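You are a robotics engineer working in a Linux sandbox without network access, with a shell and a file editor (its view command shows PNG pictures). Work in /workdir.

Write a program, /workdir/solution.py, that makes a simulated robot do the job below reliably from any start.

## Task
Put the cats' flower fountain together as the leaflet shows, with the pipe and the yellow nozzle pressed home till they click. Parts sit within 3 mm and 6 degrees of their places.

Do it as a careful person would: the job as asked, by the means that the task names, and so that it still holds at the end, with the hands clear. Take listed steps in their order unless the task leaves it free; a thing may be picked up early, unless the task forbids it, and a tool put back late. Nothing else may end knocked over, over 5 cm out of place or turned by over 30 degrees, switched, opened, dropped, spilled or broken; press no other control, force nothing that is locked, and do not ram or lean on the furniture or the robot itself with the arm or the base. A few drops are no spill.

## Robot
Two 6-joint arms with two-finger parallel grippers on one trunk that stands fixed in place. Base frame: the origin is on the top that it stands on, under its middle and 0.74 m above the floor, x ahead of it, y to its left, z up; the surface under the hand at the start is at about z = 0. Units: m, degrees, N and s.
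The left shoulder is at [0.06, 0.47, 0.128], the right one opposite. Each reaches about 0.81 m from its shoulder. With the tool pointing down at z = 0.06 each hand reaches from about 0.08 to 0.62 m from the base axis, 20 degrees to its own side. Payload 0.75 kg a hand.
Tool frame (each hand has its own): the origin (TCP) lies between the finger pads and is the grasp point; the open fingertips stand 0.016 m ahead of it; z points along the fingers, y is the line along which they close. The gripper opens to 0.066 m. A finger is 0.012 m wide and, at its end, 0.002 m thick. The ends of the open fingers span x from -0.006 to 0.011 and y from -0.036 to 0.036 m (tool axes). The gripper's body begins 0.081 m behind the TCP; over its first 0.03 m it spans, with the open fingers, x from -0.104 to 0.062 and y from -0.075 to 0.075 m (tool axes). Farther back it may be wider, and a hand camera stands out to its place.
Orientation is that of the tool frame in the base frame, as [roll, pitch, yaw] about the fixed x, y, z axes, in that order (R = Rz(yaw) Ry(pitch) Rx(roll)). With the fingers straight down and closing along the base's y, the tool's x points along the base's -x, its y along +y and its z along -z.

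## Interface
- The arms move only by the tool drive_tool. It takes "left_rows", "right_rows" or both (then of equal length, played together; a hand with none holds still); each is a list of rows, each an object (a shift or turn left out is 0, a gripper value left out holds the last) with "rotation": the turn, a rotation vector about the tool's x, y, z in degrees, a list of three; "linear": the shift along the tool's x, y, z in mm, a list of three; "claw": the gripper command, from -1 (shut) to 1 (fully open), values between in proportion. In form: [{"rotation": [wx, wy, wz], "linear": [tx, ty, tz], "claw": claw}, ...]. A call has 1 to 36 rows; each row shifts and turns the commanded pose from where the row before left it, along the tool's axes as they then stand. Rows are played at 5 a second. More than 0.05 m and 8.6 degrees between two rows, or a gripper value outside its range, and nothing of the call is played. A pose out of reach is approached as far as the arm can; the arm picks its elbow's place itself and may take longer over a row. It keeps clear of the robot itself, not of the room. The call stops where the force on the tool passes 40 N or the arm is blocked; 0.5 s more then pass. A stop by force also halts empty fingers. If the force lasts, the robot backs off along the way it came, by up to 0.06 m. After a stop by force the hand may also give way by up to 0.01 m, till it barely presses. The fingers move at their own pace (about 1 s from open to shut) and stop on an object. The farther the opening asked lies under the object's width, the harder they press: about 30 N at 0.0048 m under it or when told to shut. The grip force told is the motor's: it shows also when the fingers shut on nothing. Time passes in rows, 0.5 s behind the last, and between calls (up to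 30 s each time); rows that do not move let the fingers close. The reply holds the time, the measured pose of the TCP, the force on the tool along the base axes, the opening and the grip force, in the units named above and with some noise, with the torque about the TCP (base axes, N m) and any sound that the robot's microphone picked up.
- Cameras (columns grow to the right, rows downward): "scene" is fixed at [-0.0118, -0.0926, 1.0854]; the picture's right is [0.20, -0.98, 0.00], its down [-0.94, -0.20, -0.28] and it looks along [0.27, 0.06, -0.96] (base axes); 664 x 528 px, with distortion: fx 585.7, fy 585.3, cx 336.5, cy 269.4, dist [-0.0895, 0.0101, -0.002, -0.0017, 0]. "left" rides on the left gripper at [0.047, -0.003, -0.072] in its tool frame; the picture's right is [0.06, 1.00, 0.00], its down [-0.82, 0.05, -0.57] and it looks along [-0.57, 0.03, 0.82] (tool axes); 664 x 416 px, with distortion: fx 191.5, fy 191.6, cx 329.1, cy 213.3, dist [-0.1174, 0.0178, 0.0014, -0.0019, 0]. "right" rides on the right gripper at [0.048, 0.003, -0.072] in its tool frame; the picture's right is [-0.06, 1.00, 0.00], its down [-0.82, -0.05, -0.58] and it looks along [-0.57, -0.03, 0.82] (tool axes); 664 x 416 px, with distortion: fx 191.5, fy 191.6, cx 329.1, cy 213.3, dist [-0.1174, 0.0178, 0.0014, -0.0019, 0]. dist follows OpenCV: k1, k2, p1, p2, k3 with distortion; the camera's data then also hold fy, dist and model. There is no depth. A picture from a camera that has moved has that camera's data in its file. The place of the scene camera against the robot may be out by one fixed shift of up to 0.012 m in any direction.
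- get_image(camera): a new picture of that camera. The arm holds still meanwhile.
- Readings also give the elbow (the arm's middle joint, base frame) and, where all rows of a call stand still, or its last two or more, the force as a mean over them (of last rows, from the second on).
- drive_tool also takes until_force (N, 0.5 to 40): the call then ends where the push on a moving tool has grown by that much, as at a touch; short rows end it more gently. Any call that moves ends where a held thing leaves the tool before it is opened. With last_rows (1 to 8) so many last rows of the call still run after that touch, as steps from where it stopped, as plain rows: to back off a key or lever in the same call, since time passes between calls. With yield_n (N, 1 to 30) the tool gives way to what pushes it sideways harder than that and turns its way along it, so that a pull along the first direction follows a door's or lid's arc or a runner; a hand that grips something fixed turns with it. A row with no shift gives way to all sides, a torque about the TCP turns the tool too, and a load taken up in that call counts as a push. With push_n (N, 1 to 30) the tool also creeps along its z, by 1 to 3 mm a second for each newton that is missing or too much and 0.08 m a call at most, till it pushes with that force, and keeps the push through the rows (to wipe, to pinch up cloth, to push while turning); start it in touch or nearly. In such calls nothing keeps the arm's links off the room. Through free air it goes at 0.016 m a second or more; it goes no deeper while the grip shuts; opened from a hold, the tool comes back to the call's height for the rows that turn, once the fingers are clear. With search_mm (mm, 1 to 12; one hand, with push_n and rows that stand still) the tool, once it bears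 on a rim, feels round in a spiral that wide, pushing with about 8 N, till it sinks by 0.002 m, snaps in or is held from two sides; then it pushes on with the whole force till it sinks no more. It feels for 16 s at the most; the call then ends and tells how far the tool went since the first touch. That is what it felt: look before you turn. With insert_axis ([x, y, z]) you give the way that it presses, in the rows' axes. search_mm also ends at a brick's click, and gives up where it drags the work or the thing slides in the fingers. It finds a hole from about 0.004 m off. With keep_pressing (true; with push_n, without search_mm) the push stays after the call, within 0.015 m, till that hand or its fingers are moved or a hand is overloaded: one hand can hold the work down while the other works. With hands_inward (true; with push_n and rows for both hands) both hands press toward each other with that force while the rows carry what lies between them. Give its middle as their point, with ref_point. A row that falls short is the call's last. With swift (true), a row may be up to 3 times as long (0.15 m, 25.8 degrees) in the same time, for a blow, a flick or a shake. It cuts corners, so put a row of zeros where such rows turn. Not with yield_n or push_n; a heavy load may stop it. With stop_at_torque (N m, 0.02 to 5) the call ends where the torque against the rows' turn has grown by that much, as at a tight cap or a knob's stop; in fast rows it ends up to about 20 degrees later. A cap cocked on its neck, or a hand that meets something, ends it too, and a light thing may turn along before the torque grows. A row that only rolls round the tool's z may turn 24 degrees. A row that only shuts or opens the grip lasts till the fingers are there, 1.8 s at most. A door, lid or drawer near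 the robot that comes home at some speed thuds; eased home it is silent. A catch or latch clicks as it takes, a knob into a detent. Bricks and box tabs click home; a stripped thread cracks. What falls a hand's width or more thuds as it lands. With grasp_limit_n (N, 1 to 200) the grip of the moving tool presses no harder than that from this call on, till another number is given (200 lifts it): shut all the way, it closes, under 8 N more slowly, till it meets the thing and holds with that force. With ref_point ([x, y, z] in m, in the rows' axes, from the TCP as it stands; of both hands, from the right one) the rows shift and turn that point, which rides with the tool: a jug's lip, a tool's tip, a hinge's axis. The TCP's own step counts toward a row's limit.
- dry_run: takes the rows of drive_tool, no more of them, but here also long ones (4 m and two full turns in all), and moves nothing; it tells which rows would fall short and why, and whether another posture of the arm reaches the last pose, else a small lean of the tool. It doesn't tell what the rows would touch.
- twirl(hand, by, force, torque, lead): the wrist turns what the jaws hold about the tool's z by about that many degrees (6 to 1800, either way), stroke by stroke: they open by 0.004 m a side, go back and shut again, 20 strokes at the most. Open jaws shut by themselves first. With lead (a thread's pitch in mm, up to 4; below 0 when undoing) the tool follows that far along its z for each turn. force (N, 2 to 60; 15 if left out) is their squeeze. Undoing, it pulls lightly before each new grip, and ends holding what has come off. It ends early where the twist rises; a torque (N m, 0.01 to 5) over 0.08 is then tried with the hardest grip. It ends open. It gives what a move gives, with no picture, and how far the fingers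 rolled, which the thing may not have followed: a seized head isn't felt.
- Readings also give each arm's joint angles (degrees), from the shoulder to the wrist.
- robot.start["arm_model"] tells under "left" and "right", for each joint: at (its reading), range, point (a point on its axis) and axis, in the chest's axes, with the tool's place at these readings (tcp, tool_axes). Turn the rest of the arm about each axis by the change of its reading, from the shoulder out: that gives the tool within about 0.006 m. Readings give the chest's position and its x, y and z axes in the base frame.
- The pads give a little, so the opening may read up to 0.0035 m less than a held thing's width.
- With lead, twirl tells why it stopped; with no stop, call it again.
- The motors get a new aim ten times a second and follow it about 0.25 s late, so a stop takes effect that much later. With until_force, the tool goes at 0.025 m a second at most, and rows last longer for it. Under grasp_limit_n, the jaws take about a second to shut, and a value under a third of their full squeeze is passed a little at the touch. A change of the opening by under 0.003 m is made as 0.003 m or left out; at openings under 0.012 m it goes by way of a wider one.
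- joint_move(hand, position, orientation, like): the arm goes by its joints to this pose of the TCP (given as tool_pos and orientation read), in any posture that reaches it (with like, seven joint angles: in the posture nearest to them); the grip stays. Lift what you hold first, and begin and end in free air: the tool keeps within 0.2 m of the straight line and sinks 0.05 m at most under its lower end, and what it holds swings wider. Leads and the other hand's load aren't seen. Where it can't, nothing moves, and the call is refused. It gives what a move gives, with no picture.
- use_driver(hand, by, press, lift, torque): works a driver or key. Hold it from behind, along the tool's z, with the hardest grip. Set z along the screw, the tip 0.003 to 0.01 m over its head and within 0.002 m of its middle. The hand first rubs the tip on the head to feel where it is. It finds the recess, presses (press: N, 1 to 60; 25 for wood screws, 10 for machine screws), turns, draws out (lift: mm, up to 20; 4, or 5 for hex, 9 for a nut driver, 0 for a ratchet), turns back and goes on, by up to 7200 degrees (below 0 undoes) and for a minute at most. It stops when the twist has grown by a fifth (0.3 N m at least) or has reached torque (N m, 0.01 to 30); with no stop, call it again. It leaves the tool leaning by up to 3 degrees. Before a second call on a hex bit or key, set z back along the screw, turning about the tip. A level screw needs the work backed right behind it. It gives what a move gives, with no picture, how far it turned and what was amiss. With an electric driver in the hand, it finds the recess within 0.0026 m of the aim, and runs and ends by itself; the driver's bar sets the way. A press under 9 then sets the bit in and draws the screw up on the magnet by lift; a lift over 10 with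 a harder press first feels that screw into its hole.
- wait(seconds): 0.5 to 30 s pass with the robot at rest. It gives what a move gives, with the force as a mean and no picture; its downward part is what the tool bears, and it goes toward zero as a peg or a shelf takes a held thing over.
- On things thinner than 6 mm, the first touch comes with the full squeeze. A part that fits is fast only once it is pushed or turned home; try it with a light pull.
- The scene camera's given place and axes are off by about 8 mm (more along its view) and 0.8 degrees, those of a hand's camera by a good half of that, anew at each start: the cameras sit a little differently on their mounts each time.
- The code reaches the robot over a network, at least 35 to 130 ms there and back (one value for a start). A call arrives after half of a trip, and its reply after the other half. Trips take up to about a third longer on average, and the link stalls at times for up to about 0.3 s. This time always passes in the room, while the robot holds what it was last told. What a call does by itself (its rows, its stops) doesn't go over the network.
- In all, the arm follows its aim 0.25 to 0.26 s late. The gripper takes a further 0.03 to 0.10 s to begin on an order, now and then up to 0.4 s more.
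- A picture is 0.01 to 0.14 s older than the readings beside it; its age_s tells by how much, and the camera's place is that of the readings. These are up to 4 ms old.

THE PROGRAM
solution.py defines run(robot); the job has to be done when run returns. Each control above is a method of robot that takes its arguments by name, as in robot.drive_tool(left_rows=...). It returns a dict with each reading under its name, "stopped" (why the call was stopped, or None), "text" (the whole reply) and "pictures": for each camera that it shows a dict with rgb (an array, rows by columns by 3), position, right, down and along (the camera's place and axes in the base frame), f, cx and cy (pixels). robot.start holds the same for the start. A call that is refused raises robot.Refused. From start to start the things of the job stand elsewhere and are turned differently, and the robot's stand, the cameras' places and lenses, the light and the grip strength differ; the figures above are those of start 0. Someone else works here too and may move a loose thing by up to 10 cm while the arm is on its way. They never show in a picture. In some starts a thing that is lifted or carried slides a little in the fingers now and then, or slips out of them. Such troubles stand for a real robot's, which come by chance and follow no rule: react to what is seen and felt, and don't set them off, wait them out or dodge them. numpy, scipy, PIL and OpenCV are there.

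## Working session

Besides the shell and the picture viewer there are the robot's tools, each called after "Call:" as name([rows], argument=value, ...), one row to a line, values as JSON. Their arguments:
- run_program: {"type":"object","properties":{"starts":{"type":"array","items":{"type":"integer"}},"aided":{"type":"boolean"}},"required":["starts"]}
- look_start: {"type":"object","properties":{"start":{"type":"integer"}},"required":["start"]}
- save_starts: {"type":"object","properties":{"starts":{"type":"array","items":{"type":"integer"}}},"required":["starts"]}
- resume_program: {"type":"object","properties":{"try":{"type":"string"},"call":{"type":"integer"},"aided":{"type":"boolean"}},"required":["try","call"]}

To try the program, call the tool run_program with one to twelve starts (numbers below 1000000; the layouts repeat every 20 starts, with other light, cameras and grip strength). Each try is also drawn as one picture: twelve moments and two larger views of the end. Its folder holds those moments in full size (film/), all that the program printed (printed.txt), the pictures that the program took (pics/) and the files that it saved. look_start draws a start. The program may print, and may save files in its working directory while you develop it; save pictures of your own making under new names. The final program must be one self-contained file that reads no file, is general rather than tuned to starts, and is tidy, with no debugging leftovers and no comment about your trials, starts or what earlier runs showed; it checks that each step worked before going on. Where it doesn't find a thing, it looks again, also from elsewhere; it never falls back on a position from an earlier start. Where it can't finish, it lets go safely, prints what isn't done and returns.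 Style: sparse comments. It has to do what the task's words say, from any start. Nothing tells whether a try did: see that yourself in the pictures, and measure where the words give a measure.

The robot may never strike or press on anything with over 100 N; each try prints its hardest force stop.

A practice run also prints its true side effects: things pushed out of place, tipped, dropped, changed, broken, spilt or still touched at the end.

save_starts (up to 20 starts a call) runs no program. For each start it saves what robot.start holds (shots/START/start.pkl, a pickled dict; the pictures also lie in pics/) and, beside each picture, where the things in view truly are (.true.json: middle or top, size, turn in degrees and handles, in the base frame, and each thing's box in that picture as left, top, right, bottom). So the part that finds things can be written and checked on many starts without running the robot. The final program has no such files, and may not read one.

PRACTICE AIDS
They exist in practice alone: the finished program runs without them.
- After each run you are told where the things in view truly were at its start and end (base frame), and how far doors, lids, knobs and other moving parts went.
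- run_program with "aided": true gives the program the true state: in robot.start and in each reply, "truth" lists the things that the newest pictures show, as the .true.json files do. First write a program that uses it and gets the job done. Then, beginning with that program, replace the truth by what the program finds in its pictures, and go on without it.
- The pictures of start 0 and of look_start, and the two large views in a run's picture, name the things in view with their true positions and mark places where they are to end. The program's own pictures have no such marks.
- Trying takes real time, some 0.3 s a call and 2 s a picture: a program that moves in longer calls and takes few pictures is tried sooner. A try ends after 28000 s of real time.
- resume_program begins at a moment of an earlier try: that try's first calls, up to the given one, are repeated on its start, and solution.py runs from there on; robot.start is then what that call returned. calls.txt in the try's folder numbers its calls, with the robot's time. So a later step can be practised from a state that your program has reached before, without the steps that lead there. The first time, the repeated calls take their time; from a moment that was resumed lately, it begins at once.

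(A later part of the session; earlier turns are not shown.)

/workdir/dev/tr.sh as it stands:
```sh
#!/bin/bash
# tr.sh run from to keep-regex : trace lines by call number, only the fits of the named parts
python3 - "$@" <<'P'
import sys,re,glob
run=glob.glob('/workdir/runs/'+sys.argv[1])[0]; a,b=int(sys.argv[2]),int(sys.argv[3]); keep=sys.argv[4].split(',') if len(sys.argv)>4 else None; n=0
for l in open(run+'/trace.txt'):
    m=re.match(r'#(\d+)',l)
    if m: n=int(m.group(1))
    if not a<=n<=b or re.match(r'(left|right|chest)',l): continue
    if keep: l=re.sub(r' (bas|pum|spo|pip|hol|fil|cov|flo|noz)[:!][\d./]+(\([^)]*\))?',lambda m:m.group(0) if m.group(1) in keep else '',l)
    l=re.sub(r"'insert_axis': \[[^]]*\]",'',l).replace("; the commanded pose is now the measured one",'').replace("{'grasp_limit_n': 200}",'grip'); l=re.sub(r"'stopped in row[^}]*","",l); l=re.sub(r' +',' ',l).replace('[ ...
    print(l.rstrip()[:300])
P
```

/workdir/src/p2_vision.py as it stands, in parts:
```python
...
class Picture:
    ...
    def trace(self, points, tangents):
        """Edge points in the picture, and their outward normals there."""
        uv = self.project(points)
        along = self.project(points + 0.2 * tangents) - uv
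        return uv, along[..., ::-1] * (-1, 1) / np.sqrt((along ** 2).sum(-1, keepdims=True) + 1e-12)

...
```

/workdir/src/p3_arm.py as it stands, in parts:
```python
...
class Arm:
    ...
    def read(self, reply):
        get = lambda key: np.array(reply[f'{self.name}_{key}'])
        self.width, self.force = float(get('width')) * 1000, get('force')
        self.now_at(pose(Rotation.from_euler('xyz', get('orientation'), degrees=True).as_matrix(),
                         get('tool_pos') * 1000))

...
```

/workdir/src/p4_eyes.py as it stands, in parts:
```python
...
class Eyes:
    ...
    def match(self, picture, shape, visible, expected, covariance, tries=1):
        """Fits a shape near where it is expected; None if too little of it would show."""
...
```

```bash
cd /workdir && python3 dev/sum.py '024_start168'; dev/tr.sh 024_start168 880 1062 noz | cut -c1-200
```

```text
168: |pum@32 DOWN |pum@58..... i |spo@98 DOWN |spo@123... i |pip@160.. i snap(17.2) |hol@209 DROP T228<der has slipped out of the fingers> |hol@228 RECOVER228 cT.. i |fil@295 DROP T311<ter has slipped out of the fingers> |fil@311 RECOVER311 cT. i |fil@354.... i |cov@390 DROP T407<ver has slipped out of the fingers> |cov@407 RECOVER407 cT thud(1.9) STOP431 T432<ver has slipped out of the fingers> |cov@432 RECOVER432 cT.... i... i |flo@514.... i |noz@562. DROP. thud(4.8) STOP594... i T597<zle has slipped out of the fingers> |noz@597 RECOVER597 cT. i..... i... i.. i..... i. i T708<the nozzle does not go in> |noz@708 DOWN |noz@720.... i.... i... i... i. i..... i T809<the nozzle does not go in> |noz@809 DOWN |noz@821 T827<the nozzle is not where it was> |noz@827 RECOVER827 cT DOWN |noz@862 DOWN |noz@887 DOWN |noz@910 DOWN |noz@935 DOWN |noz@959 DOWN |noz@983 DOWN |noz@1011 T1020<the nozzle is not where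 it was> |noz@1020 RECOVER1020 cT.... i. i.... i STOP1094... i.. i.. i T1176<the nozzle does not go in> |noz@1176 DOWN |noz@1188.. i... i.... i... i.... i.... i T1278<the nozzle does not go in> |noz@1278 DOWN end 1291
#880 t1468.5 l 14 [270.1 150.3 28.3] F [1.7 -0.8 4.8] w20.5
#881 t1470.7 l 8 [269.7 151.0 25.0] F [-1.6 1.4 15.3] w20.5
== release left None call 881
#882 t1472.0 l 4 [270.2 151.0 25.0] F [0.6 -1.2 -1.0] w20.5
#883 t1473.4 l 3 grip [270.5 150.7 25.1] F [1.3 -2.2 -0.2] w32.7
#884 t1475.5 l 8 [271.0 152.2 56.4] F [-0.6 1.3 -5.1] w32.7
#885 LEFT noz:0.57/66/1.7(2.5 4.7 1.0 y0.0 t117/117)
#886 t1478.3 l 9 [273.8 154.7 168.6] F [-0.9 0.2 -5.2] w32.7
#887 LEFT noz:0.75/66/1.0*0.66(2.4 4.3 0.8 y0.0 t121/117)
== advance -> False
== advance nozzle call 887
== fetch nozzle call 887
== plan nozzle [375.1 -25.4 126.0]/-1 call 887
#888 t1487.8 l 3 grip [275.0 154.1 171.0] F [1.1 -2.2 -1.6] w35.5
#889 LEFT noz:0.79/66/0.4(2.5 4.2 0.8 y0.0 t120/117)
#890 t1490.8 l 11 [270.5 152.8 67.8] F [1.9 -0.9 2.8] w35.5
#891 LEFT noz:0.48/66/1.6(2.6 4.1 -1.0 y0.0 t120/117)
#892 t1492.8 l 5 [270.5 152.3 36.7] F [-0.2 -1.9 2.2] w35.5
#893 LEFT noz:0.56/66/2.4(2.3 4.5 1.3 y0.0 t120/117)
#894 t1494.8 l 5 [269.5 153.1 24.9] F [0.6 -2.0 3.8] w35.5
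#895 LEFT noz:0.56/44/1.1(2.3 4.4 1.1 y0.0 t120/117)
#896 LEFT noz:0.57/44/0.5(2.4 4.4 1.0 y0.0 t120/117)
#897 t1497.1 l 3 grip [268.6 155.0 23.6] F [-1.0 3.3 1.6] w20.3
#898 t1499.2 l 8 [269.3 155.6 48.0] F [-0.2 0.7 -4.6] w20.3
#899 LEFT noz!0.58/18/0.8(3.4 3.6 0.1 y0.0 t119/116)
#900 t1501.8 l 9 [272.2 158.5 170.0] F [-1.1 1.3 -5.4] w20.3
== plan nozzle [375.1 -25.4 126.0]/-1 call 900
== set_down nozzle left [273.9 73.2 16.0]/-150 call 900
#901 t1509.2 l 7 [267.1 75.1 167.5] F [-4.2 10.0 -4.2] w20.3
#902 LEFT noz!0.58/18/1.0(3.3 2.8 1.5 y0.0 t120/116)
#903 t1512.8 l 14 [270.4 78.2 29.3] F [-0.5 -1.4 3.7] w20.3
#904 t1515.3 l 10 [267.3 75.4 18.7] F [-1.2 3.4 11.0] w20.3
== release left None call 904
#905 t1516.7 l 4 [267.3 75.0 18.7] F [-1.6 2.4 0.5] w20.3
#906 t1518.0 l 3 grip [267.3 74.4 18.5] F [-2.2 1.6 0.9] w35.3
#907 t1520.2 l 8 [267.5 74.8 45.1] F [0.1 -1.1 -5.5] w35.3
#908 LEFT noz:0.57/66/4.0(2.4 3.6 1.2 y0.0 t118/117)
#909 t1523.0 l 9 [271.4 77.4 167.1] F [-0.7 0.5 -5.3] w35.3
#910 LEFT noz:0.59/66/0.4(2.5 3.4 1.2 y0.0 t118/117)
== advance -> False
== advance nozzle call 910
== fetch nozzle call 910
== plan nozzle [375.2 -25.5 126.0]/-1 call 910
#911 t1531.0 l 7 [263.0 75.5 174.0] F [5.6 -10.0 1.5] w35.3
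#912 t1532.2 l 3 grip [262.3 75.1 174.2] F [2.9 -6.2 0.7] w32.5
#913 LEFT noz:0.52/66/0.7(2.4 3.4 1.1 y0.0 t120/117)
#914 t1535.4 l 11 [264.1 75.7 67.6] F [0.2 0.6 1.9] w32.5
#915 LEFT noz:0.59/46/0.9(2.4 3.3 1.3 y0.0 t120/117)
#916 t1537.4 l 5 [261.7 69.9 35.9] F [1.4 -2.0 4.1] w32.5
#917 LEFT noz:0.71/40/1.3(2.5 3.3 0.9 y0.0 t120/117)
#918 t1539.4 l 5 [262.3 72.6 22.9] F [-0.2 -2.0 3.6] w32.5
#919 LEFT noz:0.70/40/0.9(2.6 3.1 0.5 y0.0 t120/117)
#920 t1541.5 l 5 [260.5 72.8 21.4] F [1.1 -0.9 3.3] w32.5
#921 LEFT noz:0.72/40/1.6(2.6 3.0 0.3 y0.0 t120/117)
#922 t1543.3 l 3 grip [260.2 72.9 21.0] F [0.7 0.1 4.9] w20.5
#923 t1545.5 l 8 [260.9 72.0 44.7] F [-0.6 0.8 -5.8] w20.5
#924 LEFT
#925 t1548.2 l 10 [265.7 78.0 172.7] F [-1.1 0.1 -5.9] w20.5
== plan nozzle [375.2 -25.5 126.0]/-1 call 925
== set_down nozzle left [150.0 -7.8 16.0]/180 call 925
#926 t1555.9 l 9 [143.6 -3.3 171.2] F [-0.2 6.3 -0.9] w20.5
#927 LEFT
#928 t1559.5 l 14 [149.9 -0.7 30.3] F [-0.7 0.7 3.2] w20.5
#929 t1561.8 l 9 [144.8 -3.5 21.1] F [-0.3 0.7 9.3] w20.5
== release left None call 929
#930 t1563.2 l 4 [144.6 -4.2 21.6] F [-1.2 9.6 1.9] w20.5
#931 t1564.5 l 3 grip [143.3 -3.7 21.5] F [-1.3 7.0 -0.5] w32.5
#932 t1566.7 l 8 [143.5 -4.5 48.2] F [-0.4 0.6 -5.2] w32.5
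#933 LEFT noz:0.70/40/2.9(3.2 3.6 1.0 y0.0 t118/117)
#934 t1569.5 l 9 [148.0 -4.5 170.3] F [1.2 0.2 -6.2] w32.5
#935 LEFT noz:0.56/66/0.7(3.2 3.6 1.2 y0.0 t118/117)
== advance -> False
== advance nozzle call 935
== fetch nozzle call 935
== plan nozzle [375.3 -25.5 126.0]/-1 call 935
#936 t1580.0 l 7 [149.1 -6.8 172.0] F [-1.0 13.0 -4.4] w32.5
#937 t1581.1 l 3 grip [149.0 -7.5 172.2] F [-0.9 5.8 -1.3] w35.5
#938 LEFT noz:0.82/66/0.5(3.2 3.3 1.1 y0.0 t120/117)
#939 t1584.0 l 11 [151.1 -7.4 65.5] F [-0.8 3.9 2.1] w35.5
#940 LEFT noz!0.45/66/1.7(3.2 3.3 1.1 y0.0 t120/117)
#941 t1586.0 l 5 [150.3 -9.2 34.9] F [1.6 -1.2 3.7] w35.5
#942 LEFT noz:0.53/66/1.4(3.3 3.3 1.0 y0.0 t120/117)
#943 t1588.2 l 6 [150.5 -7.7 21.6] F [-0.6 -1.8 3.7] w35.5
#944 LEFT noz:0.60/44/1.0(3.2 3.3 1.1 y0.0 t120/117)
#945 LEFT noz:0.63/42/0.5(3.2 3.3 1.1 y0.0 t120/117)
#946 t1590.5 l 3 grip [150.5 -7.4 20.8] F [0.9 -3.4 6.7] w20.5
#947 t1592.7 l 8 [151.1 -6.7 42.8] F [0.6 0.1 -5.8] w20.5
#948 LEFT noz!0.53/18/0.6(3.0 2.7 1.1 y0.0 t120/116)
#949 t1595.4 l 10 [152.7 -5.4 172.5] F [-0.3 0.8 -5.7] w20.5
== plan nozzle [375.3 -25.5 126.0]/-1 call 949
== set_down nozzle left [273.9 73.2 16.0]/-150 call 949
#950 t1603.1 l 9 [271.6 75.3 170.9] F [6.5 -11.5 3.0] w20.5
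#951 LEFT noz!0.58/18/0.9(3.0 3.7 1.5 y0.0 t120/117)
#952 t1606.9 l 15 [267.9 75.4 29.2] F [1.1 -0.5 3.0] w20.5
#953 t1609.3 l 9 [268.2 74.6 19.8] F [-5.2 7.6 7.5] w20.5
== release left None call 953
#954 t1610.7 l 4 [268.3 74.4 20.9] F [-3.9 8.2 -1.0] w20.5
#955 t1612.0 l 3 grip [268.1 74.1 21.0] F [-3.3 6.4 -0.1] w35.5
#956 t1614.2 l 8 [267.9 73.1 48.8] F [-0.3 1.8 -6.2] w35.5
#957 LEFT noz!0.34/66/4.8(-0.4 1.0 2.3 y0.0 t120/117)
#958 t1617.0 l 9 [269.0 75.2 170.1] F [0.2 1.5 -5.1] w35.5
#959 LEFT noz:0.69/66/2.0*0.58(2.8 3.0 1.3 y0.0 t122/117)
== advance -> False
== advance nozzle call 959
== fetch nozzle call 959
== plan nozzle [375.3 -25.6 126.0]/-1 call 959
#960 t1625.4 l 8 [273.1 78.2 170.5] F [6.4 -8.6 2.0] w35.5
#961 t1626.5 l 3 grip [273.0 78.3 170.5] F [5.9 -9.2 1.8] w35.5
#962 LEFT noz:0.65/66/0.5(2.6 3.3 1.8 y0.0 t120/117)
#963 t1629.8 l 11 [266.5 75.3 67.7] F [0.0 -1.2 3.3] w35.5
#964 LEFT noz:0.58/46/1.0(2.6 3.1 1.5 y0.0 t120/117)
#965 t1632.1 l 6 [267.3 73.9 33.5] F [-0.1 -1.4 4.4] w35.5
#966 LEFT noz:0.71/40/1.3(2.7 3.0 0.8 y0.0 t120/117)
#967 t1634.2 l 5 [266.8 75.6 20.8] F [1.3 -1.7 3.8] w35.5
#968 LEFT noz:0.70/40/0.7(2.7 3.1 0.9 y0.0 t120/117)
#969 LEFT noz:0.70/40/0.8(2.7 3.1 0.9 y0.0 t120/117)
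#970 t1636.2 l 3 grip [266.6 76.1 19.5] F [0.6 -1.3 3.8] w20.5
#971 t1638.4 l 8 [266.0 78.3 43.3] F [-0.2 -0.3 -5.1] w20.5
#972 LEFT
#973 t1641.0 l 10 [273.8 83.8 169.4] F [-0.8 0.7 -6.4] w20.5
== plan nozzle [375.3 -25.6 126.0]/-1 call 973
== set_down nozzle left [150.0 -7.8 16.9]/180 call 973
#974 t1649.3 l 12 [145.3 -2.8 170.3] F [-1.7 10.7 -3.3] w20.3
#975 LEFT
#976 t1653.1 l 15 [147.4 -3.4 28.2] F [0.9 -2.0 3.7] w20.3
#977 t1655.5 l 9 [144.4 -4.5 19.3] F [0.1 1.0 7.7] w20.3
== release left None call 977
#978 t1656.8 l 4 [144.0 -5.0 19.5] F [-1.1 0.2 0.6] w20.3
#979 t1658.2 l 3 grip [143.7 -3.8 19.2] F [-0.8 3.2 -0.5] w35.3
#980 t1660.3 l 8 [144.3 -3.8 45.6] F [0.4 0.5 -5.4] w35.3
#981 LEFT noz:0.73/40/3.2(3.4 4.1 1.5 y0.0 t114/117)
#982 t1663.0 l 9 [147.3 -2.3 167.8] F [-0.2 0.7 -6.6] w35.3
#983 LEFT noz!0.33/66/1.2(3.4 4.0 1.5 y0.0 t114/117)
== advance -> False
== advance nozzle call 983
== fetch nozzle call 983
== plan nozzle [375.3 -25.6 126.0]/-1 call 983
#984 t1676.0 l 21 [281.5 443.9 239.6] F [-5.2 -0.6 -5.6] w35.3
#985 t1680.8 r 21 [141.1 -2.3 174.7] F [-2.0 -12.0 -3.6] w35.7
#986 t1682.0 r 3 grip [141.0 -2.2 174.8] F [-1.4 -10.8 -2.5] w35.7
#987 RIGHT noz:0.89/66/1.5(3.6 2.5 0.3 y0.0 t119/117)
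#988 t1685.3 r 12 [142.3 1.5 65.2] F [-1.1 0.5 2.7] w35.7
#989 RIGHT noz:0.86/66/0.9(3.6 2.5 0.2 y0.0 t120/117)
#990 t1687.0 r 5 [146.5 -0.1 31.1] F [0.9 2.9 3.1] w35.7
#991 RIGHT noz:0.85/66/1.5(3.5 2.5 -0.0 y0.0 t120/117)
#992 t1688.7 r 5 [145.7 -0.6 20.5] F [0.1 -4.8 1.9] w35.7
#993 RIGHT noz:0.82/66/1.2(3.5 2.5 -0.1 y0.0 t120/117)
#994 t1689.9 r 3 [146.4 2.2 21.6] F [-1.0 -10.3 0.6] w35.7
#995 t1691.1 r 3 [145.8 1.5 21.7] F [1.6 7.6 -1.0] w35.7
#996 t1692.2 r 3 [144.4 0.2 19.7] F [3.5 11.1 -1.4] w35.7
#997 RIGHT noz:0.78/66/1.1(3.5 2.5 -0.2 y0.0 t120/117)
#998 t1693.7 r 3 grip [144.6 0.0 19.7] F [1.6 11.4 -0.2] w20.3
#999 t1695.8 r 8 [143.8 -1.7 41.3] F [-0.2 0.9 -5.3] w20.3
#1000 RIGHT noz:0.90/41/2.5(2.4 3.1 -1.2 y0.0 t124/116)
#1001 t1698.6 r 10 [142.7 -3.7 174.5] F [0.3 1.0 -5.1] w20.3
== plan nozzle [375.3 -25.5 126.0]/-1 call 1001
== set_down nozzle right [150.0 32.2 16.0]/180 call 1001
#1002 t1705.7 r 6 [141.6 38.8 172.5] F [-1.8 -14.8 -4.2] w20.3
#1003 RIGHT noz:0.93/39/1.9(2.4 3.5 -1.6 y0.0 t121/114)
#1004 t1709.5 r 15 [147.4 44.0 29.4] F [-0.3 0.7 3.4] w20.3
#1005 t1711.6 r 8 [145.9 41.8 20.9] F [2.6 6.0 8.2] w20.3
== release right None call 1005
#1006 t1713.0 r 4 [146.0 41.9 21.1] F [1.8 6.7 0.2] w20.3
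#1007 t1714.3 r 3 grip [142.9 43.6 21.4] F [0.6 5.6 0.5] w35.3
#1008 t1716.5 r 8 [143.2 44.1 47.4] F [0.3 1.2 -5.3] w35.3
#1009 RIGHT noz:0.94/66/2.6*0.87(1.7 2.2 -1.4 y0.0 t123/116)
#1010 t1719.3 r 9 [141.8 40.1 171.0] F [0.1 1.7 -4.3] w35.3
#1011 RIGHT noz:0.91/66/0.8(2.7 2.3 -0.7 y0.0 t123/116)
== advance -> False
== advance nozzle call 1011
== fetch nozzle call 1011
== plan nozzle [375.3 -25.6 126.0]/-1 call 1011
#1012 t1732.5 r 21 [279.9 -437.3 242.8] F [-3.0 1.6 -4.1] w35.3
#1013 t1737.1 l 20 [147.4 36.9 181.7] F [-2.6 10.6 -4.6] w35.3
#1014 t1738.3 l 3 grip [147.8 36.8 181.9] F [-0.1 7.3 -1.8] w32.5
#1015 LEFT noz:0.78/66/0.3(2.6 2.6 -0.9 y0.0 t120/116)
#1016 t1741.4 l 12 [156.6 34.3 65.2] F [0.7 -2.2 3.2] w32.5
#1017 LEFT noz:0.54/66/1.8(3.0 2.9 -1.6 y0.0 t120/116)
#1018 t1743.4 l 5 [153.2 36.2 33.3] F [0.6 -1.1 3.4] w32.5
#1019 LEFT noz!0.26/66/0.7(3.0 2.9 -1.6 y0.0 t120/116)
#1020 t1746.4 l 10 [156.1 39.4 169.1] F [-0.2 0.7 -5.2] w32.5
== TROUBLE in fetch the nozzle is not where it was
== TROUBLE in advance the nozzle is not where it was
== advance nozzle call 1020
== recover nozzle call 1020
#1021 t1751.0 l 20 [283.5 444.3 240.5] F [-5.1 -0.8 -6.3] w32.5
#1022 SCENE
 guess scene 0.69[154 40 16] u[0.1 -0.0 1.0] 0.61[153 42 17] u[0.1 0.8 -0.6] 0.59[153 42 20] u[-0.1 0.8 0.5] TRUE ([0.151, 0.039, 0.011], 116)
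== confirm nozzle call 1022
#1023 t1757.3 l 19 [149.5 20.6 183.6] F [-2.1 14.5 -4.9] w32.5
#1024 LEFT
 guess left 0.76[153 41 19] u[-0.0 -0.0 1.0] 0.69[153 42 13] u[-0.0 0.9 -0.5] 0.68[154 39 8] u[0.2 -0.2 1.0] TRUE ([0.151, 0.039, 0.011], 116)
#1025 t1762.5 l 14 [197.2 91.5 205.9] F [2.2 -9.7 3.1] w32.5
#1026 LEFT
#1027 t1764.3 r 5 [272.7 -441.2 239.2] F [5.6 0.0 3.8] w35.3
#1028 t1768.2 l 16 [145.0 58.6 178.9] F [-0.2 6.7 -1.6] w32.5
#1029 LEFT
 judge 0.53 [153 40 20] u[0.0 -0.1 1.0]
 judge 0.56 [154 42 10] u[0.1 0.8 -0.5]
 judge 0.53 [154 40 14] u[-0.1 0.9 0.4]
 judge 0.56 [154 42 11] u[-0.2 0.8 -0.5]
 judge 0.66 [155 38 12] u[-0.1 0.8 0.6]
 judge 0.55 [154 42 10] u[0.7 -0.5 -0.5]
 judge 0.56 [154 42 10] u[-0.7 0.5 -0.5]
 judge 0.55 [154 42 11] u[0.1 0.8 -0.5]
 judge 0.40 [153 40 27] u[0.0 0.9 -0.4]
 judge 0.53 [154 40 20] u[0.0 -0.1 1.0]
 judge 0.57 [154 42 10] u[0.0 0.8 -0.5]
 judge 0.53 [154 39 18] u[0.1 -0.2 1.0]
 judge 0.54 [154 42 10] u[-0.0 0.8 -0.5]
 judge 0.54 [154 42 10] u[0.0 -0.8 -0.5]
 judge 0.52 [155 41 5] u[-0.2 0.9 0.2]
 judge 0.45 [153 38 7] u[0.2 0.9 0.4]
 judge 0.52 [156 40 9] u[-0.2 0.8 0.5]
 judge 0.55 [154 42 10] u[0.6 -0.6 -0.5]
 judge 0.40 [154 39 14] u[0.1 0.9 -0.4]
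#1030 LEFT noz:0.81/40/0.8(3.5 -0.9 0.1 y0.0 t57/116)
== confirm -> True
== fetch nozzle call 1030
== plan nozzle [375.3 -25.6 126.0]/-1 call 1030
#1031 t1781.1 l 10 [160.1 26.5 173.5] F [-2.9 13.5 -3.9] w32.5
#1032 t1782.3 l 3 grip [160.5 25.8 172.7] F [-3.4 14.2 -5.0] w35.3
#1033 LEFT noz:0.98/41/0.5(3.5 -0.9 0.1 y0.0 t57/116)
#1034 t1785.2 l 11 [155.0 24.7 67.8] F [0.1 -2.3 2.7] w35.3
#1035 LEFT noz:0.87/40/1.4(3.5 -0.6 0.3 y0.0 t57/116)
#1036 t1786.9 l 5 [158.1 26.4 34.7] F [-0.4 -2.2 3.4] w35.3
#1037 LEFT noz:0.80/40/1.0(3.6 -0.5 0.5 y0.0 t57/116)
#1038 t1788.5 l 5 [158.3 27.9 21.0] F [-0.8 1.9 1.9] w35.3
#1039 LEFT noz:0.87/40/0.9(3.6 -0.4 0.9 y0.0 t57/116)
#1040 t1789.7 l 3 [155.8 27.4 21.2] F [-0.3 1.4 -5.5] w35.3
#1041 t1790.9 l 3 [157.7 26.6 23.1] F [0.8 0.2 -4.8] w35.3
#1042 LEFT noz:0.77/40/0.5(3.6 -0.4 1.1 y0.0 t57/116)
#1043 t1792.5 l 3 grip [157.9 25.6 23.7] F [0.3 -3.0 -0.2] w20.9
#1044 t1794.7 l 8 [157.7 26.2 46.9] F [0.6 0.6 -6.0] w20.9
#1045 LEFT noz:0.64/20/0.9(3.0 -0.5 -0.6 y0.0 t56/116)
#1046 t1797.4 l 10 [158.8 27.9 176.9] F [-0.2 2.1 -5.6] w20.9
== plan nozzle [375.3 -25.6 126.0]/-1 call 1046
== put nozzle left call 1046
#1047 t1804.7 r 22 [364.9 -132.4 227.7] F [-7.5 -4.1 -2.1] w35.3
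#1048 RIGHT
#1049 t1808.6 l 15 [367.4 -27.8 165.9] F [1.3 -1.9 4.3] w20.9
#1050 LEFT noz:0.74/19/0.8(3.7 1.3 3.3 y0.0 t1/172)
#1051 RIGHT noz!0.49/18/0.9(3.7 1.3 3.3 y0.0 t1/172)
#1052 t1810.4 l 3 [362.1 -31.9 163.0] F [7.0 -6.4 -0.4] w20.9
#1053 LEFT noz:0.81/19/0.7(3.5 0.7 3.5 y0.0 t1/172)
#1054 RIGHT noz!0.36/18/0.8(3.5 0.7 3.5 y0.0 t1/172)
#1055 t1812.4 l 4 [364.0 -28.9 156.4] F [1.5 -2.9 4.2] w20.9
#1056 LEFT noz:0.76/20/0.5(3.6 0.6 2.8 y0.0 t0/171)
#1057 RIGHT noz!0.33/17/1.9(3.6 0.7 2.8 y0.0 t0/171)
== align nozzle left 12.5 call 1057
#1058 t1815.0 l 8 [364.7 -28.7 153.8] F [1.4 -1.7 3.9] w20.9
 miss [-0.3 -0.8 1.3]
#1059 t1817.2 l 8 [366.1 -26.8 151.4] F [0.3 -1.7 4.2] w20.9
 miss [1.3 1.0 -0.9]
#1060 t1819.4 l 8 [365.2 -29.2 152.9] F [1.1 -0.3 3.2] w20.9
 miss [0.1 -1.3 0.4]
#1061 t1821.5 l 8 [365.5 -27.9 152.9] F [0.8 -2.6 3.5] w20.9
 miss [0.4 -0.0 0.5]
== insert nozzle left [left,right] 0 call 1061
#1062 t1823.1 l 5 [365.3 -28.0 151.2] F [8.7 -9.2 3.4] w20.9
```

```bash
cd /workdir && python3 dev/sum.py '024_start162'; grep -n "INJECT" runs/024_start162/trace.txt; cat dev/snap.py; cat dev/crop.py
```

```text
162: |pum@27 DOWN DROP T46<ump has slipped out of the fingers> |pum@46 RECOVER46 cT..... i |spo@94 DOWN DROP T114<nge has slipped out of the fingers> |spo@114 RECOVER114 cT..... i |pip@163 DROP T180<pped: the held thing left the tool> |pip@180.. i... i UNSEATED233 |pip@233 T240<the pipe is not where it was> |pip@240 RECOVER240 cF cF cF cF cF cF cF T341<the pipe is nowhere to be seen> |pip@341 RECOVER341 cF cF cF cF cF cF T435<the pipe is nowhere to be seen> |pip@435 RECOVER435 cF cT T452<and can take the pipe to its place> |pip@452 RECOVER452 cF cT T469<and can take the pipe to its place> |pip@469 RECOVER469 cF cT T486<and can take the pipe to its place>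 |pip@486 RECOVER486 cF cF cT T516<and can take the pipe to its place> |pip@516 RECOVER516 cF cT T541<the pipe is not where it was> |pip@541 RECOVER541 cF cF cF cF cF cF cF cT T642<the pipe is not where it was> |pip@642 RECOVER642 cF cF cF cF cF cF cF cF cF cF cF cF cF T773<the pipe is nowhere to be seen> |pip@773 RECOVER773 cF cF cT T801<the pipe is not where it was> |pip@801 RECOVER801 cF cT T818<and can take the pipe to its place> |pip@818 RECOVER818 cF cT T835<and can take the pipe to its place> |pip@835 RECOVER835 cF cT T852<and can take the pipe to its place> |pip@852 RECOVER852 cF cF cF cT DOWN |pip@942.. i. i UNSEATED998 end 1001
65:== INJECT DROP pump
198:== INJECT DROP sponge
301:== INJECT DROP pipe
from lib import *
import zlib,io,os
class Mock:
    def get_image(s,camera): return s.rep
def loads(f,robot=None):
    class U(pickle.Unpickler):
        def persistent_load(s,i): return robot if i[0]=='robot' else globals()[i[1]] if i[0]=='cls' else SHAPES[i[1]]
    b=open(f,'rb').read()
    return U(io.BytesIO(b if 'ck_' in f else zlib.decompress(b))).load()
LOG={}; PICS={}
def get(run,n,kind='t'):
    run=run if run[0]=='/' else '/workdir/runs/'+run
    if run not in LOG:
        LOG[run]=pickle.load(open(run+'/log.pkl','rb'))
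        fs=sorted((f for f in glob.glob(run+'/pics/*.png') if '/000_' not in f),key=lambda f:int(os.path.basename(f).split('_')[0]))
        PICS[run]=dict(zip([i+1 for i,l in enumerate(LOG[run]) if l[0]=='get_image'],fs))
    r=Mock(); e,cam,extra=loads(f'{run}/{kind}{n:04d}.pkl',r); log=LOG[run]
    k,kw,rep=log[n-1] if not isinstance(log,dict) else log[n]
    shot=dict(rep['pictures'][cam.name]); shot['rgb']=cv2.imread(PICS[run][n])[...,::-1]
    r.rep={'pictures':{cam.name:shot}}; e.truth=rep.get('truth',[])
    return e,cam,extra
def numbers(run,kind='t'): return sorted(int(f[-8:-4]) for f in glob.glob(f'/workdir/runs/{run}/{kind}[0-9]*.pkl'))
def labels(sh):
    lab={}
    for bi,bl in enumerate(sh.blocks):
        ks=bl.kinds
        for k in ks:
            bl.kinds=k
            for r_ in bl.edges(sh.pitch): lab[r_[:13].round(2).tobytes()]='%d%s'%(bi,k)
        bl.kinds=ks
    return lab
# crop.py run:n:part[:halfmm] ...   raw crops around a part
from snap import *
ims=[]
for spec in sys.argv[1:]:
    run,n,name,*h=spec.split(':'); run=[os.path.basename(r) for r in glob.glob('/workdir/runs/'+run.replace('_','_start'))][0]
    e,cam,_=get(run,int(n),'t' if numbers(run,'t') else 's'); p=e.shoot(cam); part=[q for q in e.parts if q.name==name][0]
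    T=e.belief.expect(part,cam)[0]; uv=p.project(carry(T,part.shape.hull)); c=(uv.min(0)+uv.max(0))/2; S=400; s=S/2/max((uv.max(0)-uv.min(0)).max()/2*(float(h[0]) if h else 1.3)+6,18)
    M=np.array([[s,0,S/2-s*c[0]],[0,s,S/2-s*c[1]]]); im=cv2.warpAffine(np.ascontiguousarray(e.robot.rep['pictures'][cam.name]['rgb'][...,::-1]),M,(S,S),flags=cv2.INTER_CUBIC)
    cv2.putText(im,spec,(4,14),0,.5,(0,0,255),1); ims.append(im)
mont(ims,4)
```

```bash
cd /workdir && cat src/p1_shapes.py
```

```text
"""Puts the flower fountain together: pump, sponge, pipe, holder, filters, cover, flower, nozzle.

Lengths are in mm. One Kalman filter holds the arms' errors, the cameras' mounts and the parts'
poses; it is fed by fitting the parts' edges in the pictures.
"""
import contextlib
import functools
import itertools

import cv2
import numpy as np
from scipy.spatial.distance import cdist
from scipy.spatial.transform import Rotation

DEG = np.pi / 180
X, Y, Z = np.eye(3)
ONE = np.eye(4)
norm = np.linalg.norm


class Trouble(Exception):
    """A step that didn't work."""


# ---------------------------------------------------------------- geometry

def pose(rotation, place):
    T = np.eye(4)
    T[:3, :3], T[:3, 3] = rotation, place
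    return T


def shift(x=0.0, y=0.0, z=0.0):
    return pose(np.eye(3), (x, y, z))


def spin(vector):
    return cv2.Rodrigues(np.array(vector, float))[0]


def turn(axis, degrees):
    return pose(spin(axis * degrees * DEG), 0)


def as_pose(twist):
    return pose(spin(twist[3:]), twist[:3])


def as_poses(twists):
    T = np.tile(ONE, (len(twists), 1, 1))
    T[:, :3, :3], T[:, :3, 3] = Rotation.from_rotvec(twists[:, 3:]).as_matrix(), twists[:, :3]
    return T


def as_twist(T):
    return np.concatenate([T[:3, 3], Rotation.from_matrix(T[:3, :3]).as_rotvec()])


def inv(T):
    return pose(T[:3, :3].T, -T[:3, :3].T @ T[:3, 3])


def carry(T, points):
    return points @ T[:3, :3].T + T[:3, 3]


def skew(v):
    return np.array([[0, -v[2], v[1]], [v[2], 0, -v[0]], [-v[1], v[0], 0]])


def adjoint(T):
    A = np.zeros((6, 6))
    A[:3, :3] = A[3:, 3:] = T[:3, :3]
    A[:3, 3:] = skew(T[:3, 3]) @ T[:3, :3]
    return A


def wrap(angle, period=360):
    return (angle + period / 2) % period - period / 2


def yaw_of(T):
    return np.arctan2(T[1, 0] - T[0, 1], T[0, 0] + T[1, 1]) / DEG


def tilt_of(T):
    return np.arccos(np.clip(T[2, 2], -1, 1)) / DEG


def level(T):
    return shift(*T[:3, 3]) @ turn(Z, yaw_of(T))


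def apart(A, B):
    change = as_twist(inv(A) @ B)
    return norm(change[:3]) + 100 * norm(change[3:])


def angle_about(axis, a, b):
    return np.arctan2(axis @ skew(a) @ b, a @ b - (axis @ a) * (axis @ b))


def spread(across, up, tilt, yaw):
    return np.array([across, across, up, tilt * DEG, tilt * DEG, yaw * DEG])


# ---------------------------------------------------------------- shapes

# Log colour as (red - green, blue - green, green), and how far each may stray.
COLOURS = {
    'blue': ((-0.20, 0.11, 5.2), (0.14, 0.14, 1.0)),
    'green': ((-0.30, -0.72, 5.4), (0.22, 0.35, 1.0)),
    'teal': ((-0.50, 0.02, 5.3), (0.24, 0.20, 1.0)),
    'orange': ((0.50, -0.55, 5.1), (0.17, 0.25, 1.0)),
    'yellow': ((0.06, -1.00, 5.5), (0.20, 0.40, 1.0)),
    'grey': ((0.00, -0.02, 5.4), (0.14, 0.17, 0.9)),
    'white': ((0.02, -0.05, 5.6), (0.16, 0.18, 0.5)),
    'slate': ((0.00, 0.00, 4.15), (0.13, 0.16, 0.7)),
}
KEYS = list(COLOURS) + ['dark', 'light', 'any']


class Block:
    """An upright prism with rounded corners, hollow if it has a wall.

    Its edges, by letter: t top outline against what lies behind, c crease of the top, b bottom
    outline, v sides, o whole top outline, f and n its far and near half, u whole underside. The key
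    tells what lies inside them.
    """

    def __init__(self, half, radius, heights, edges='', key='any', at=(0, 0), wall=0, solid=True, trust=1):
        self.half, self.radius, self.heights, self.trust = np.array(half, float), radius, heights, trust
        self.kinds, self.key, self.at, self.wall, self.solid = edges, key, np.array(at, float), wall, solid
        angles = np.arange(24) * 15 * DEG
        sides = np.column_stack([np.cos(angles), np.sin(angles), np.zeros(24)])
        self.normals = np.vstack([sides, Z, -Z])
        reach = sides[:, :2] @ self.at + abs(sides[:, :2]) @ (self.half - radius) + radius
        self.offsets = np.concatenate([reach, [heights[1], -heights[0]]])

    def outline(self, pitch):
        """Points round the block and their outward normals, anticlockwise."""
        points, normals = [], []
        core = self.half - self.radius
        corners = [core * s for s in ((1, 1), (-1, 1), (-1, -1), (1, -1))]
        for k, corner in enumerate(corners):
            count = max(3, round(self.radius * np.pi / 2 / pitch)) if self.radius else 0
            for angle in (k + (np.arange(count) + 0.5) / max(count, 1)) * np.pi / 2:
                normals.append([np.cos(angle), np.sin(angle), 0])
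                points.append(corner + self.radius * np.array(normals[-1][:2]))
            side = corners[(k + 1) % 4] - corner
            count = round(norm(side) / pitch)
            for t in 0.04 + 0.92 * (np.arange(count) + 0.5) / max(count, 1):
                normals.append([(0, 1, 0), (-1, 0, 0), (0, -1, 0), (1, 0, 0)][k])
                points.append(corner + t * side + self.radius * np.array(normals[-1][:2]))
        return np.column_stack([np.array(points) + self.at, np.zeros(len(points))]), np.array(normals, float)

    def edges(self, pitch):
        """Rows of point, tangent, two directions from which it shows, key and trust."""
        low, high = self.heights
        key, plain = KEYS.index(self.key), KEYS.index('any')
        rows = []
        for p, n in zip(*self.outline(pitch)):
            t, top, foot = skew(Z) @ n, p + high * Z, p + low * Z
            cases = {'t': [(top, t, Z, -n, key), (top, -t, n, -Z, key)], 'c': [(top, t, Z, n, plain)],
                     'b': [(foot, t, n, Z, key), (foot, -t, -Z, -n, key)], 'o': [(top, t, Z, Z, key)],
                     'f': [(top, t, Z, -n, key)], 'n': [(top, t, Z, n, key)], 'u': [(foot, -t, -Z, -Z, key)], 'v': []}
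            rows += [case for kind in self.kinds for case in cases[kind]]
        if 'v' in self.kinds:
            step = 20 if self.radius else 90
            count = max(3, round((high - low) / pitch))
            for angle in np.arange(step / 2, 360, step):
                a, n, b = (turn(Z, angle + k * step / 2)[:3, 0] for k in (-1, 0, 1))
                p = np.append(self.at + np.sign(n[:2].round(6)) * (self.half - self.radius), 0) + self.radius * n
                for z in low + (high - low) * (np.arange(count) + 0.5) / count:
                    rows += [(p + z * Z, Z, a, -b, key), (p + z * Z, -Z, b, -a, key)]
        return np.array([np.hstack([*row, self.trust]) for row in rows]).reshape(-1, 14)

    def hides(self, points, eye, margin):
        toward = (eye - points) @ self.normals.T
        toward[abs(toward) < 1e-9] = 1e-9
        room = self.offsets + margin - points @ self.normals.T

        def span(room):
            t = room / toward
            return np.where(toward < 0, t, 0).max(1).clip(0), np.where(toward > 0, t, 1).min(1)

        enter, leave = span(room)
        if not self.wall:
            return enter < leave
        first, last = span(room + np.concatenate([np.full(24, -2 * margin - self.wall), [1e3, 0]]))
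        return (enter < leave) & ((first > enter + 1e-6) | (last < leave - 1e-6))

    def distance(self, points):
        d = abs(points[:, :2] - self.at) - (self.half - self.radius)
        flat = norm(d.clip(0), axis=1) + d.max(1).clip(None, 0) - self.radius
        if self.wall:
            flat = np.maximum(flat, -flat - self.wall)
        tall = np.maximum(points[:, 2] - self.heights[1], self.heights[0] - points[:, 2])
        return np.hypot(flat.clip(0), tall.clip(0)) + np.maximum(flat, tall).clip(None, 0)


def disc(radius, heights, *args, **options):
    return Block((radius, radius), radius, heights, *args, **options)


def hole(radius, height, at=(0, 0)):
    return disc(radius, (height, height), 'o', 'dark', at=at, solid=False)


def fence(x, half, height):
    return [Block(half, 0, (height, height), 'f', 'dark', at=(x, 0), solid=False, trust=0.5),
            Block(np.add(half, 2.2), 0, (0, height), 'n', 'light', at=(x, 0), wall=2.2, trust=0.3)]


class Shape:
    """A part's model.

    `anchor` gives the height and size of a patch of its colour, `period` the turn that leaves it
    alike, and `falls` the directions in it that may point up after a fall.
    """

    def __init__(self, blocks, colour, anchor, period, pitch=2.5, keep=None, falls=()):
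        self.colour, self.anchor, self.period = colour, anchor, period
        self.solids = [block for block in blocks if block.solid]
        edges = np.vstack([block.edges(pitch) for block in blocks])
        self.edges = edges if keep is None else edges[keep(edges)]
        self.hull = np.vstack([block.outline(10)[0] + z * Z for block in self.solids for z in block.heights])
        self.middle = self.hull[:, 2].max() / 2 * Z
        self.size = norm(self.hull - self.middle, axis=1).max()
        self.rests = [ONE] + [self.resting(np.array(up) / norm(up)) for up in falls]

    def resting(self, up):
        axis = np.cross(up, Z) if up[:2].any() else X
        T = turn(axis / norm(axis), np.arccos(up[2]) / DEG) @ shift(*-self.middle)
        return shift(z=-self.lowest(T)) @ T

    def lowest(self, T):
        return carry(T, self.hull)[:, 2].min()

    def hides(self, points, eye, margin):
        return np.any([block.hides(points, eye, margin) for block in self.solids], axis=0)

    def distance(self, points):
        return np.min([block.distance(points) for block in self.solids], axis=0)


SHAPES = {
    'basin': Shape([Block((100, 80), 15.3, (0, 85), 'tv', 'blue', wall=3.5),
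                    Block((96.6, 76.6), 12, (85, 85), 'f', 'dark', solid=False),
                    Block((95.7, 75.7), 11, (85.4, 85.4), 'n', 'dark', solid=False),
                    *fence(8, (21.2, 18.2), 13.2), *fence(46.8, (12.1, 18.2), 13.2)], 'blue', (45, 70), 360, 4),
    'cover': Shape([Block((100, 80), 16.3, (7, 10.2), 't', 'green'), disc(19, (10, 28), 'c'), hole(7, 28),
                    Block((95, 75), 12, (0, 7)),
                    *[Block((1.9, 11), 0, (10.2, 10.2), 'o', 'dark', at=at, solid=False)
                      for at in itertools.product((-78.2, 78.2), (-36.1, 0, 36.1))]], 'green', (10, 70), 180, 4),
    'holder': Shape([Block((93.5, 73.5), 13, (0, 3.9), 'tb', 'grey'), disc(13.6, (4, 27), 'c'), hole(7, 27),
                     *fence(-56.5, (29.2, 61.2), 9), *fence(56.5, (29.2, 61.2), 9)], 'grey', (4, 65), 180, 5),
    'filter': Shape([Block((28, 60), 0, (0, 8.5), 'tb', 'white'),
                     Block((6.5, 13.5), 0, (8.5, 23.5), 'tbcv', 'teal')], 'teal', (20, 7), 180, 3),
    'pump': Shape([Block((20, 17), 0, (0, 30), 'tbcv', 'slate'), disc(10, (30, 41), 'o', 'light', at=(-8, 0)),
                   hole(6.5, 41, (-8, 0))], 'slate', (22, 14), 360, falls=(X, -X, Y, -Y, -Z)),
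    'sponge': Shape([Block((11, 17), 0, (0, 30), 'tbcv', 'orange')], 'orange', (20, 10), 180, falls=(X, Y)),
    'squeezed sponge': Shape([Block((11, 13), 0, (0, 30), 'tbc', 'orange')], 'orange', (20, 10), 180, 2,
                             keep=lambda edges: abs(edges[:, 4]) > 0.5, falls=[X]),
    'flower': Shape([*[disc(9.5, (13, 17), 't', 'white', at=turn(Z, a)[:2, 0] * 18.6) for a in range(0, 360, 60)],
                     disc(10, (0, 18)), disc(17, (13, 16)), hole(6.4, 18)], 'white', (17, 22), 60,
                    keep=lambda edges: abs(np.hypot(edges[:, 0], edges[:, 1]) - 13) > 5.5, falls=[(0, 0.62, 0.79)]),
    'nozzle': Shape([disc(10.8, (0, 14), 'tbv', 'yellow'), disc(6, (14, 18)), disc(6.5, (0, 0), 'u', 'dark', solid=False)],
                    'yellow', (10, 7), 0, 2, falls=(Y, -Z, (0, 0.87, -0.5))),
    'pipe': Shape([disc(5.8, (0, 11), 'bv', 'dark'), disc(6.1, (11, 97), 'tv', 'grey'), hole(3.7, 98)],
                  'grey', (65, 5), 0, falls=[Y]),
    'cup': Shape([disc(11, (0, 20))], None, (0, 0), 0),
    'tray': Shape([Block((145, 145), 0, (0, 17), 'b', 'dark', wall=5),
                   *[Block((half, half), 0, (z, z), edges, key, solid=False)
                     for half, z, edges, key in ((141, 18, 'f', 'dark'), (141, 5, 'f', 'light'), (145, 18, 'n', 'light'))]],
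                  None, (0, 0), 90, 10),
}


def finger_lines(width, side):
    """The end of a finger, its inner edge and its outer edge, each by two points in the tool frame."""
    lines = np.array([[(8.2, 0, 16), (-1.6, 0, 16)], [(-1.6, 0, 16), (-21.85, 5.7, -40)],
                      [(19.7, 25.7, -40), (8.2, 2, 16)]])
    return (lines + width / 2 * Y) * (1, side, 1)


def finger_edges(width):
    rows = []
    for side in (1, -1):
        for (a, b), span in zip(finger_lines(width, side), ((0.2, 0.8, 5), (0.08, 0.7, 14), (0.55, 0.95, 14))):
            rows += [np.hstack([a + t * (b - a), side * (b - a) / norm(b - a), -Z, -Z, KEYS.index('dark'), 1])
                     for t in np.linspace(*span)]
    return np.array(rows)


@functools.lru_cache
def hand_points(width):
    """Points on the fingers, on the gripper's body and on its camera, in the tool frame."""
    fingers = [(x, side * (width / 2 + y), 16 - back)
               for back in (0, 5, 10, 16, 23, 31, 40, 48, 56, 66, 76, 86) for side in (1, -1)
               for x in (8.2 + 0.21 * back, 3 - 0.07 * back, -1.6 - 0.36 * back) for y in (0, 2 + 0.42 * back)]
    body = itertools.product(np.linspace(-104, 25, 12), np.linspace(-75, 75, 13), (-78, -111))
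    camera = itertools.product((34, 45, 56, 68), np.linspace(-24, 24, 5), (-63, -80, -100))
    return np.array(fingers + list(body) + list(camera))
```

```bash
cd /workdir && dev/tr.sh 024_start162 172 200 pip | cut -c1-220; export OMP_NUM_THREADS=1; cd dev; python3 crop.py 024_162:176:pipe:2 024_162:178:pipe:2 024_162:183:pipe:2 024_162:185:pipe:2 024_162:186:pipe:2 2>&1 | tail -3
```

```text
#172 t353.3 l 5 [252.8 214.6 48.6] F [-0.2 -0.8 3.1] w26.0
#173 LEFT pip:0.53/68/0.3(6.6 2.7 -0.2 y0.0 t0/0)
#174 LEFT pip:0.51/67/0.2(6.6 2.7 -0.2 y0.0 t0/0)
#175 t356.2 l 3 grip [252.8 214.5 48.1] F [-0.5 -3.2 4.4] w10.8
#176 t358.4 l 8 [252.9 212.7 74.4] F [-0.2 -0.1 -5.1] w10.8
#177 LEFT pip:0.56/55/1.2(5.5 2.2 0.5 y0.0 t1/0)
== INJECT DROP pipe
#178 t360.7 l 6 [250.0 212.4 133.1] F [-0.2 -1.5 -5.4] w18.8
#179 t362.1 l 3 grip [250.3 212.2 134.8] F [-0.2 0.1 -0.5] w11.0
#180 t363.8 l 5 [250.4 212.0 135.1] F [-0.2 0.0 -0.7] w11.0
== TROUBLE in fetch the left arm was stopped: the held thing left the tool
== TROUBLE in advance the left arm was stopped: the held thing left the tool
== advance pipe call 180
== plan pipe [364.1 -46.2 36.0]/-6 call 180
== put pipe left call 180
#181 t365.3 l 4 [250.0 211.0 164.4] F [0.8 -0.2 -5.1] w11.0
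#182 t370.3 r 16 [240.0 -165.6 154.3] F [0.0 -1.8 2.6] w48.5
#183 RIGHT
#184 t374.4 l 15 [356.2 -47.0 166.3] F [-8.2 10.0 -2.9] w11.0
#185 LEFT pip!0.24/55/2.5(19.5 -34.5 49.4 y0.0 t1/55)
#186 RIGHT pip!0.00/11/0.0(19.5 -33.5 49.4 y0.0 t1/54)
#187 t378.0 l 10 [359.1 -42.9 103.3] F [9.9 -16.0 1.3] w11.0
#188 LEFT pip!0.21/55/1.6(19.7 -33.8 48.9 y0.0 t1/54)
#189 RIGHT pip!0.05/27/0.2(19.7 -33.8 48.9 y0.0 t1/54)
#190 t381.0 l 3 [357.2 -45.1 98.3] F [10.1 -14.4 0.5] w11.0
#191 LEFT pip!0.21/55/1.7(20.6 -32.6 49.5 y0.0 t0/53)
#192 RIGHT pip!0.01/26/0.6(20.6 -32.6 49.5 y0.0 t0/53)
== align pipe left 14.5 call 192
#193 t385.0 l 8 [359.4 -44.0 97.1] F [3.0 -4.9 1.8] w11.0
 miss [1.3 0.6 -0.2]
#194 t387.2 l 8 [357.7 -44.8 97.8] F [-0.1 -0.6 1.2] w11.0
 miss [-0.6 -0.2 0.4]
== insert pipe left [left,right] 0 call 194
#195 t388.7 l 5 [357.8 -45.2 93.9] F [4.3 -6.3 2.7] w11.0
#196 t390.1 l 4 [357.5 -44.2 92.5] F [-2.6 5.5 -0.7] w11.0
#197 t391.7 l 5 [357.5 -45.2 92.2] F [1.1 -2.2 3.0] w11.0
#198 t393.6 l 7 [358.2 -44.7 88.4] F [3.0 -3.9 3.2] w11.0
#199 t395.6 l 7 [359.2 -47.2 91.6] F [-2.4 2.5 1.5] w11.0
#200 LEFT pip!0.31/45/1.6(19.5 -31.8 49.8 y0.0 t1/52)
    b=open(f,'rb').read()
      ~~~~^^^^^^^^
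FileNotFoundError: [Errno 2] No such file or directory: '/workdir/runs/024_start162/s0176.pkl'
```

```bash
cd /workdir/dev; export OMP_NUM_THREADS=1; python3 crop.py 024_162:177:pipe:2 024_162:185:pipe:2 024_162:186:pipe:6 024_162:188:pipe:2 2>&1 | tail -3
cd /workdir; python3 - <<'P'
import glob,re,collections
# own-camera verdicts on the load right after 'put'
C=collections.Counter(); 
for run in sorted(glob.glob('runs/02[0-4]_*')):
    part=None
    try: L=open(run+'/trace.txt').read().split('\n')
    except: continue
    for l in L:
        if l.startswith('== put ') and 'call' in l: part,arm=l.split()[2:4]; k=0
        elif l.startswith(('== align','== advance')): part=None
        elif part and re.match(r'#\d+ '+arm.upper(),l):
            k+=1
            ms=re.findall(' '+part[:3]+r'([:!])([\d.]+)/(\d+)',l)
            if not ms: C[part,'none']+=1; continue
            m=max(ms,key=lambda m:(m[0]==':',int(m[2])))
            v='seen' if m[0]==':' else 'missed' if float(m[1])<.35 and int(m[2])>30 else 'unsure'
            C[part,v]+=1
            if v=='missed': print(run,l[:6],part,m)
for k in sorted(C): print(k,C[k])
P
```

```text
runs/023_start158 #540 L flower ('!', '0.34', '49')
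runs/024_start162 #185 L pipe ('!', '0.24', '55')
runs/024_start162 #188 L pipe ('!', '0.21', '55')
runs/024_start162 #191 L pipe ('!', '0.21', '55')
('cover', 'seen') 103
('filter', 'seen') 211
('flower', 'missed') 1
('flower', 'seen') 146
('flower', 'unsure') 36
('holder', 'seen') 118
('nozzle', 'none') 8
('nozzle', 'seen') 99
('nozzle', 'unsure') 1
('pipe', 'missed') 3
('pipe', 'seen') 88
('pipe', 'unsure') 27
('pump', 'seen') 115
('pump', 'unsure') 3
('sponge', 'seen') 111
```

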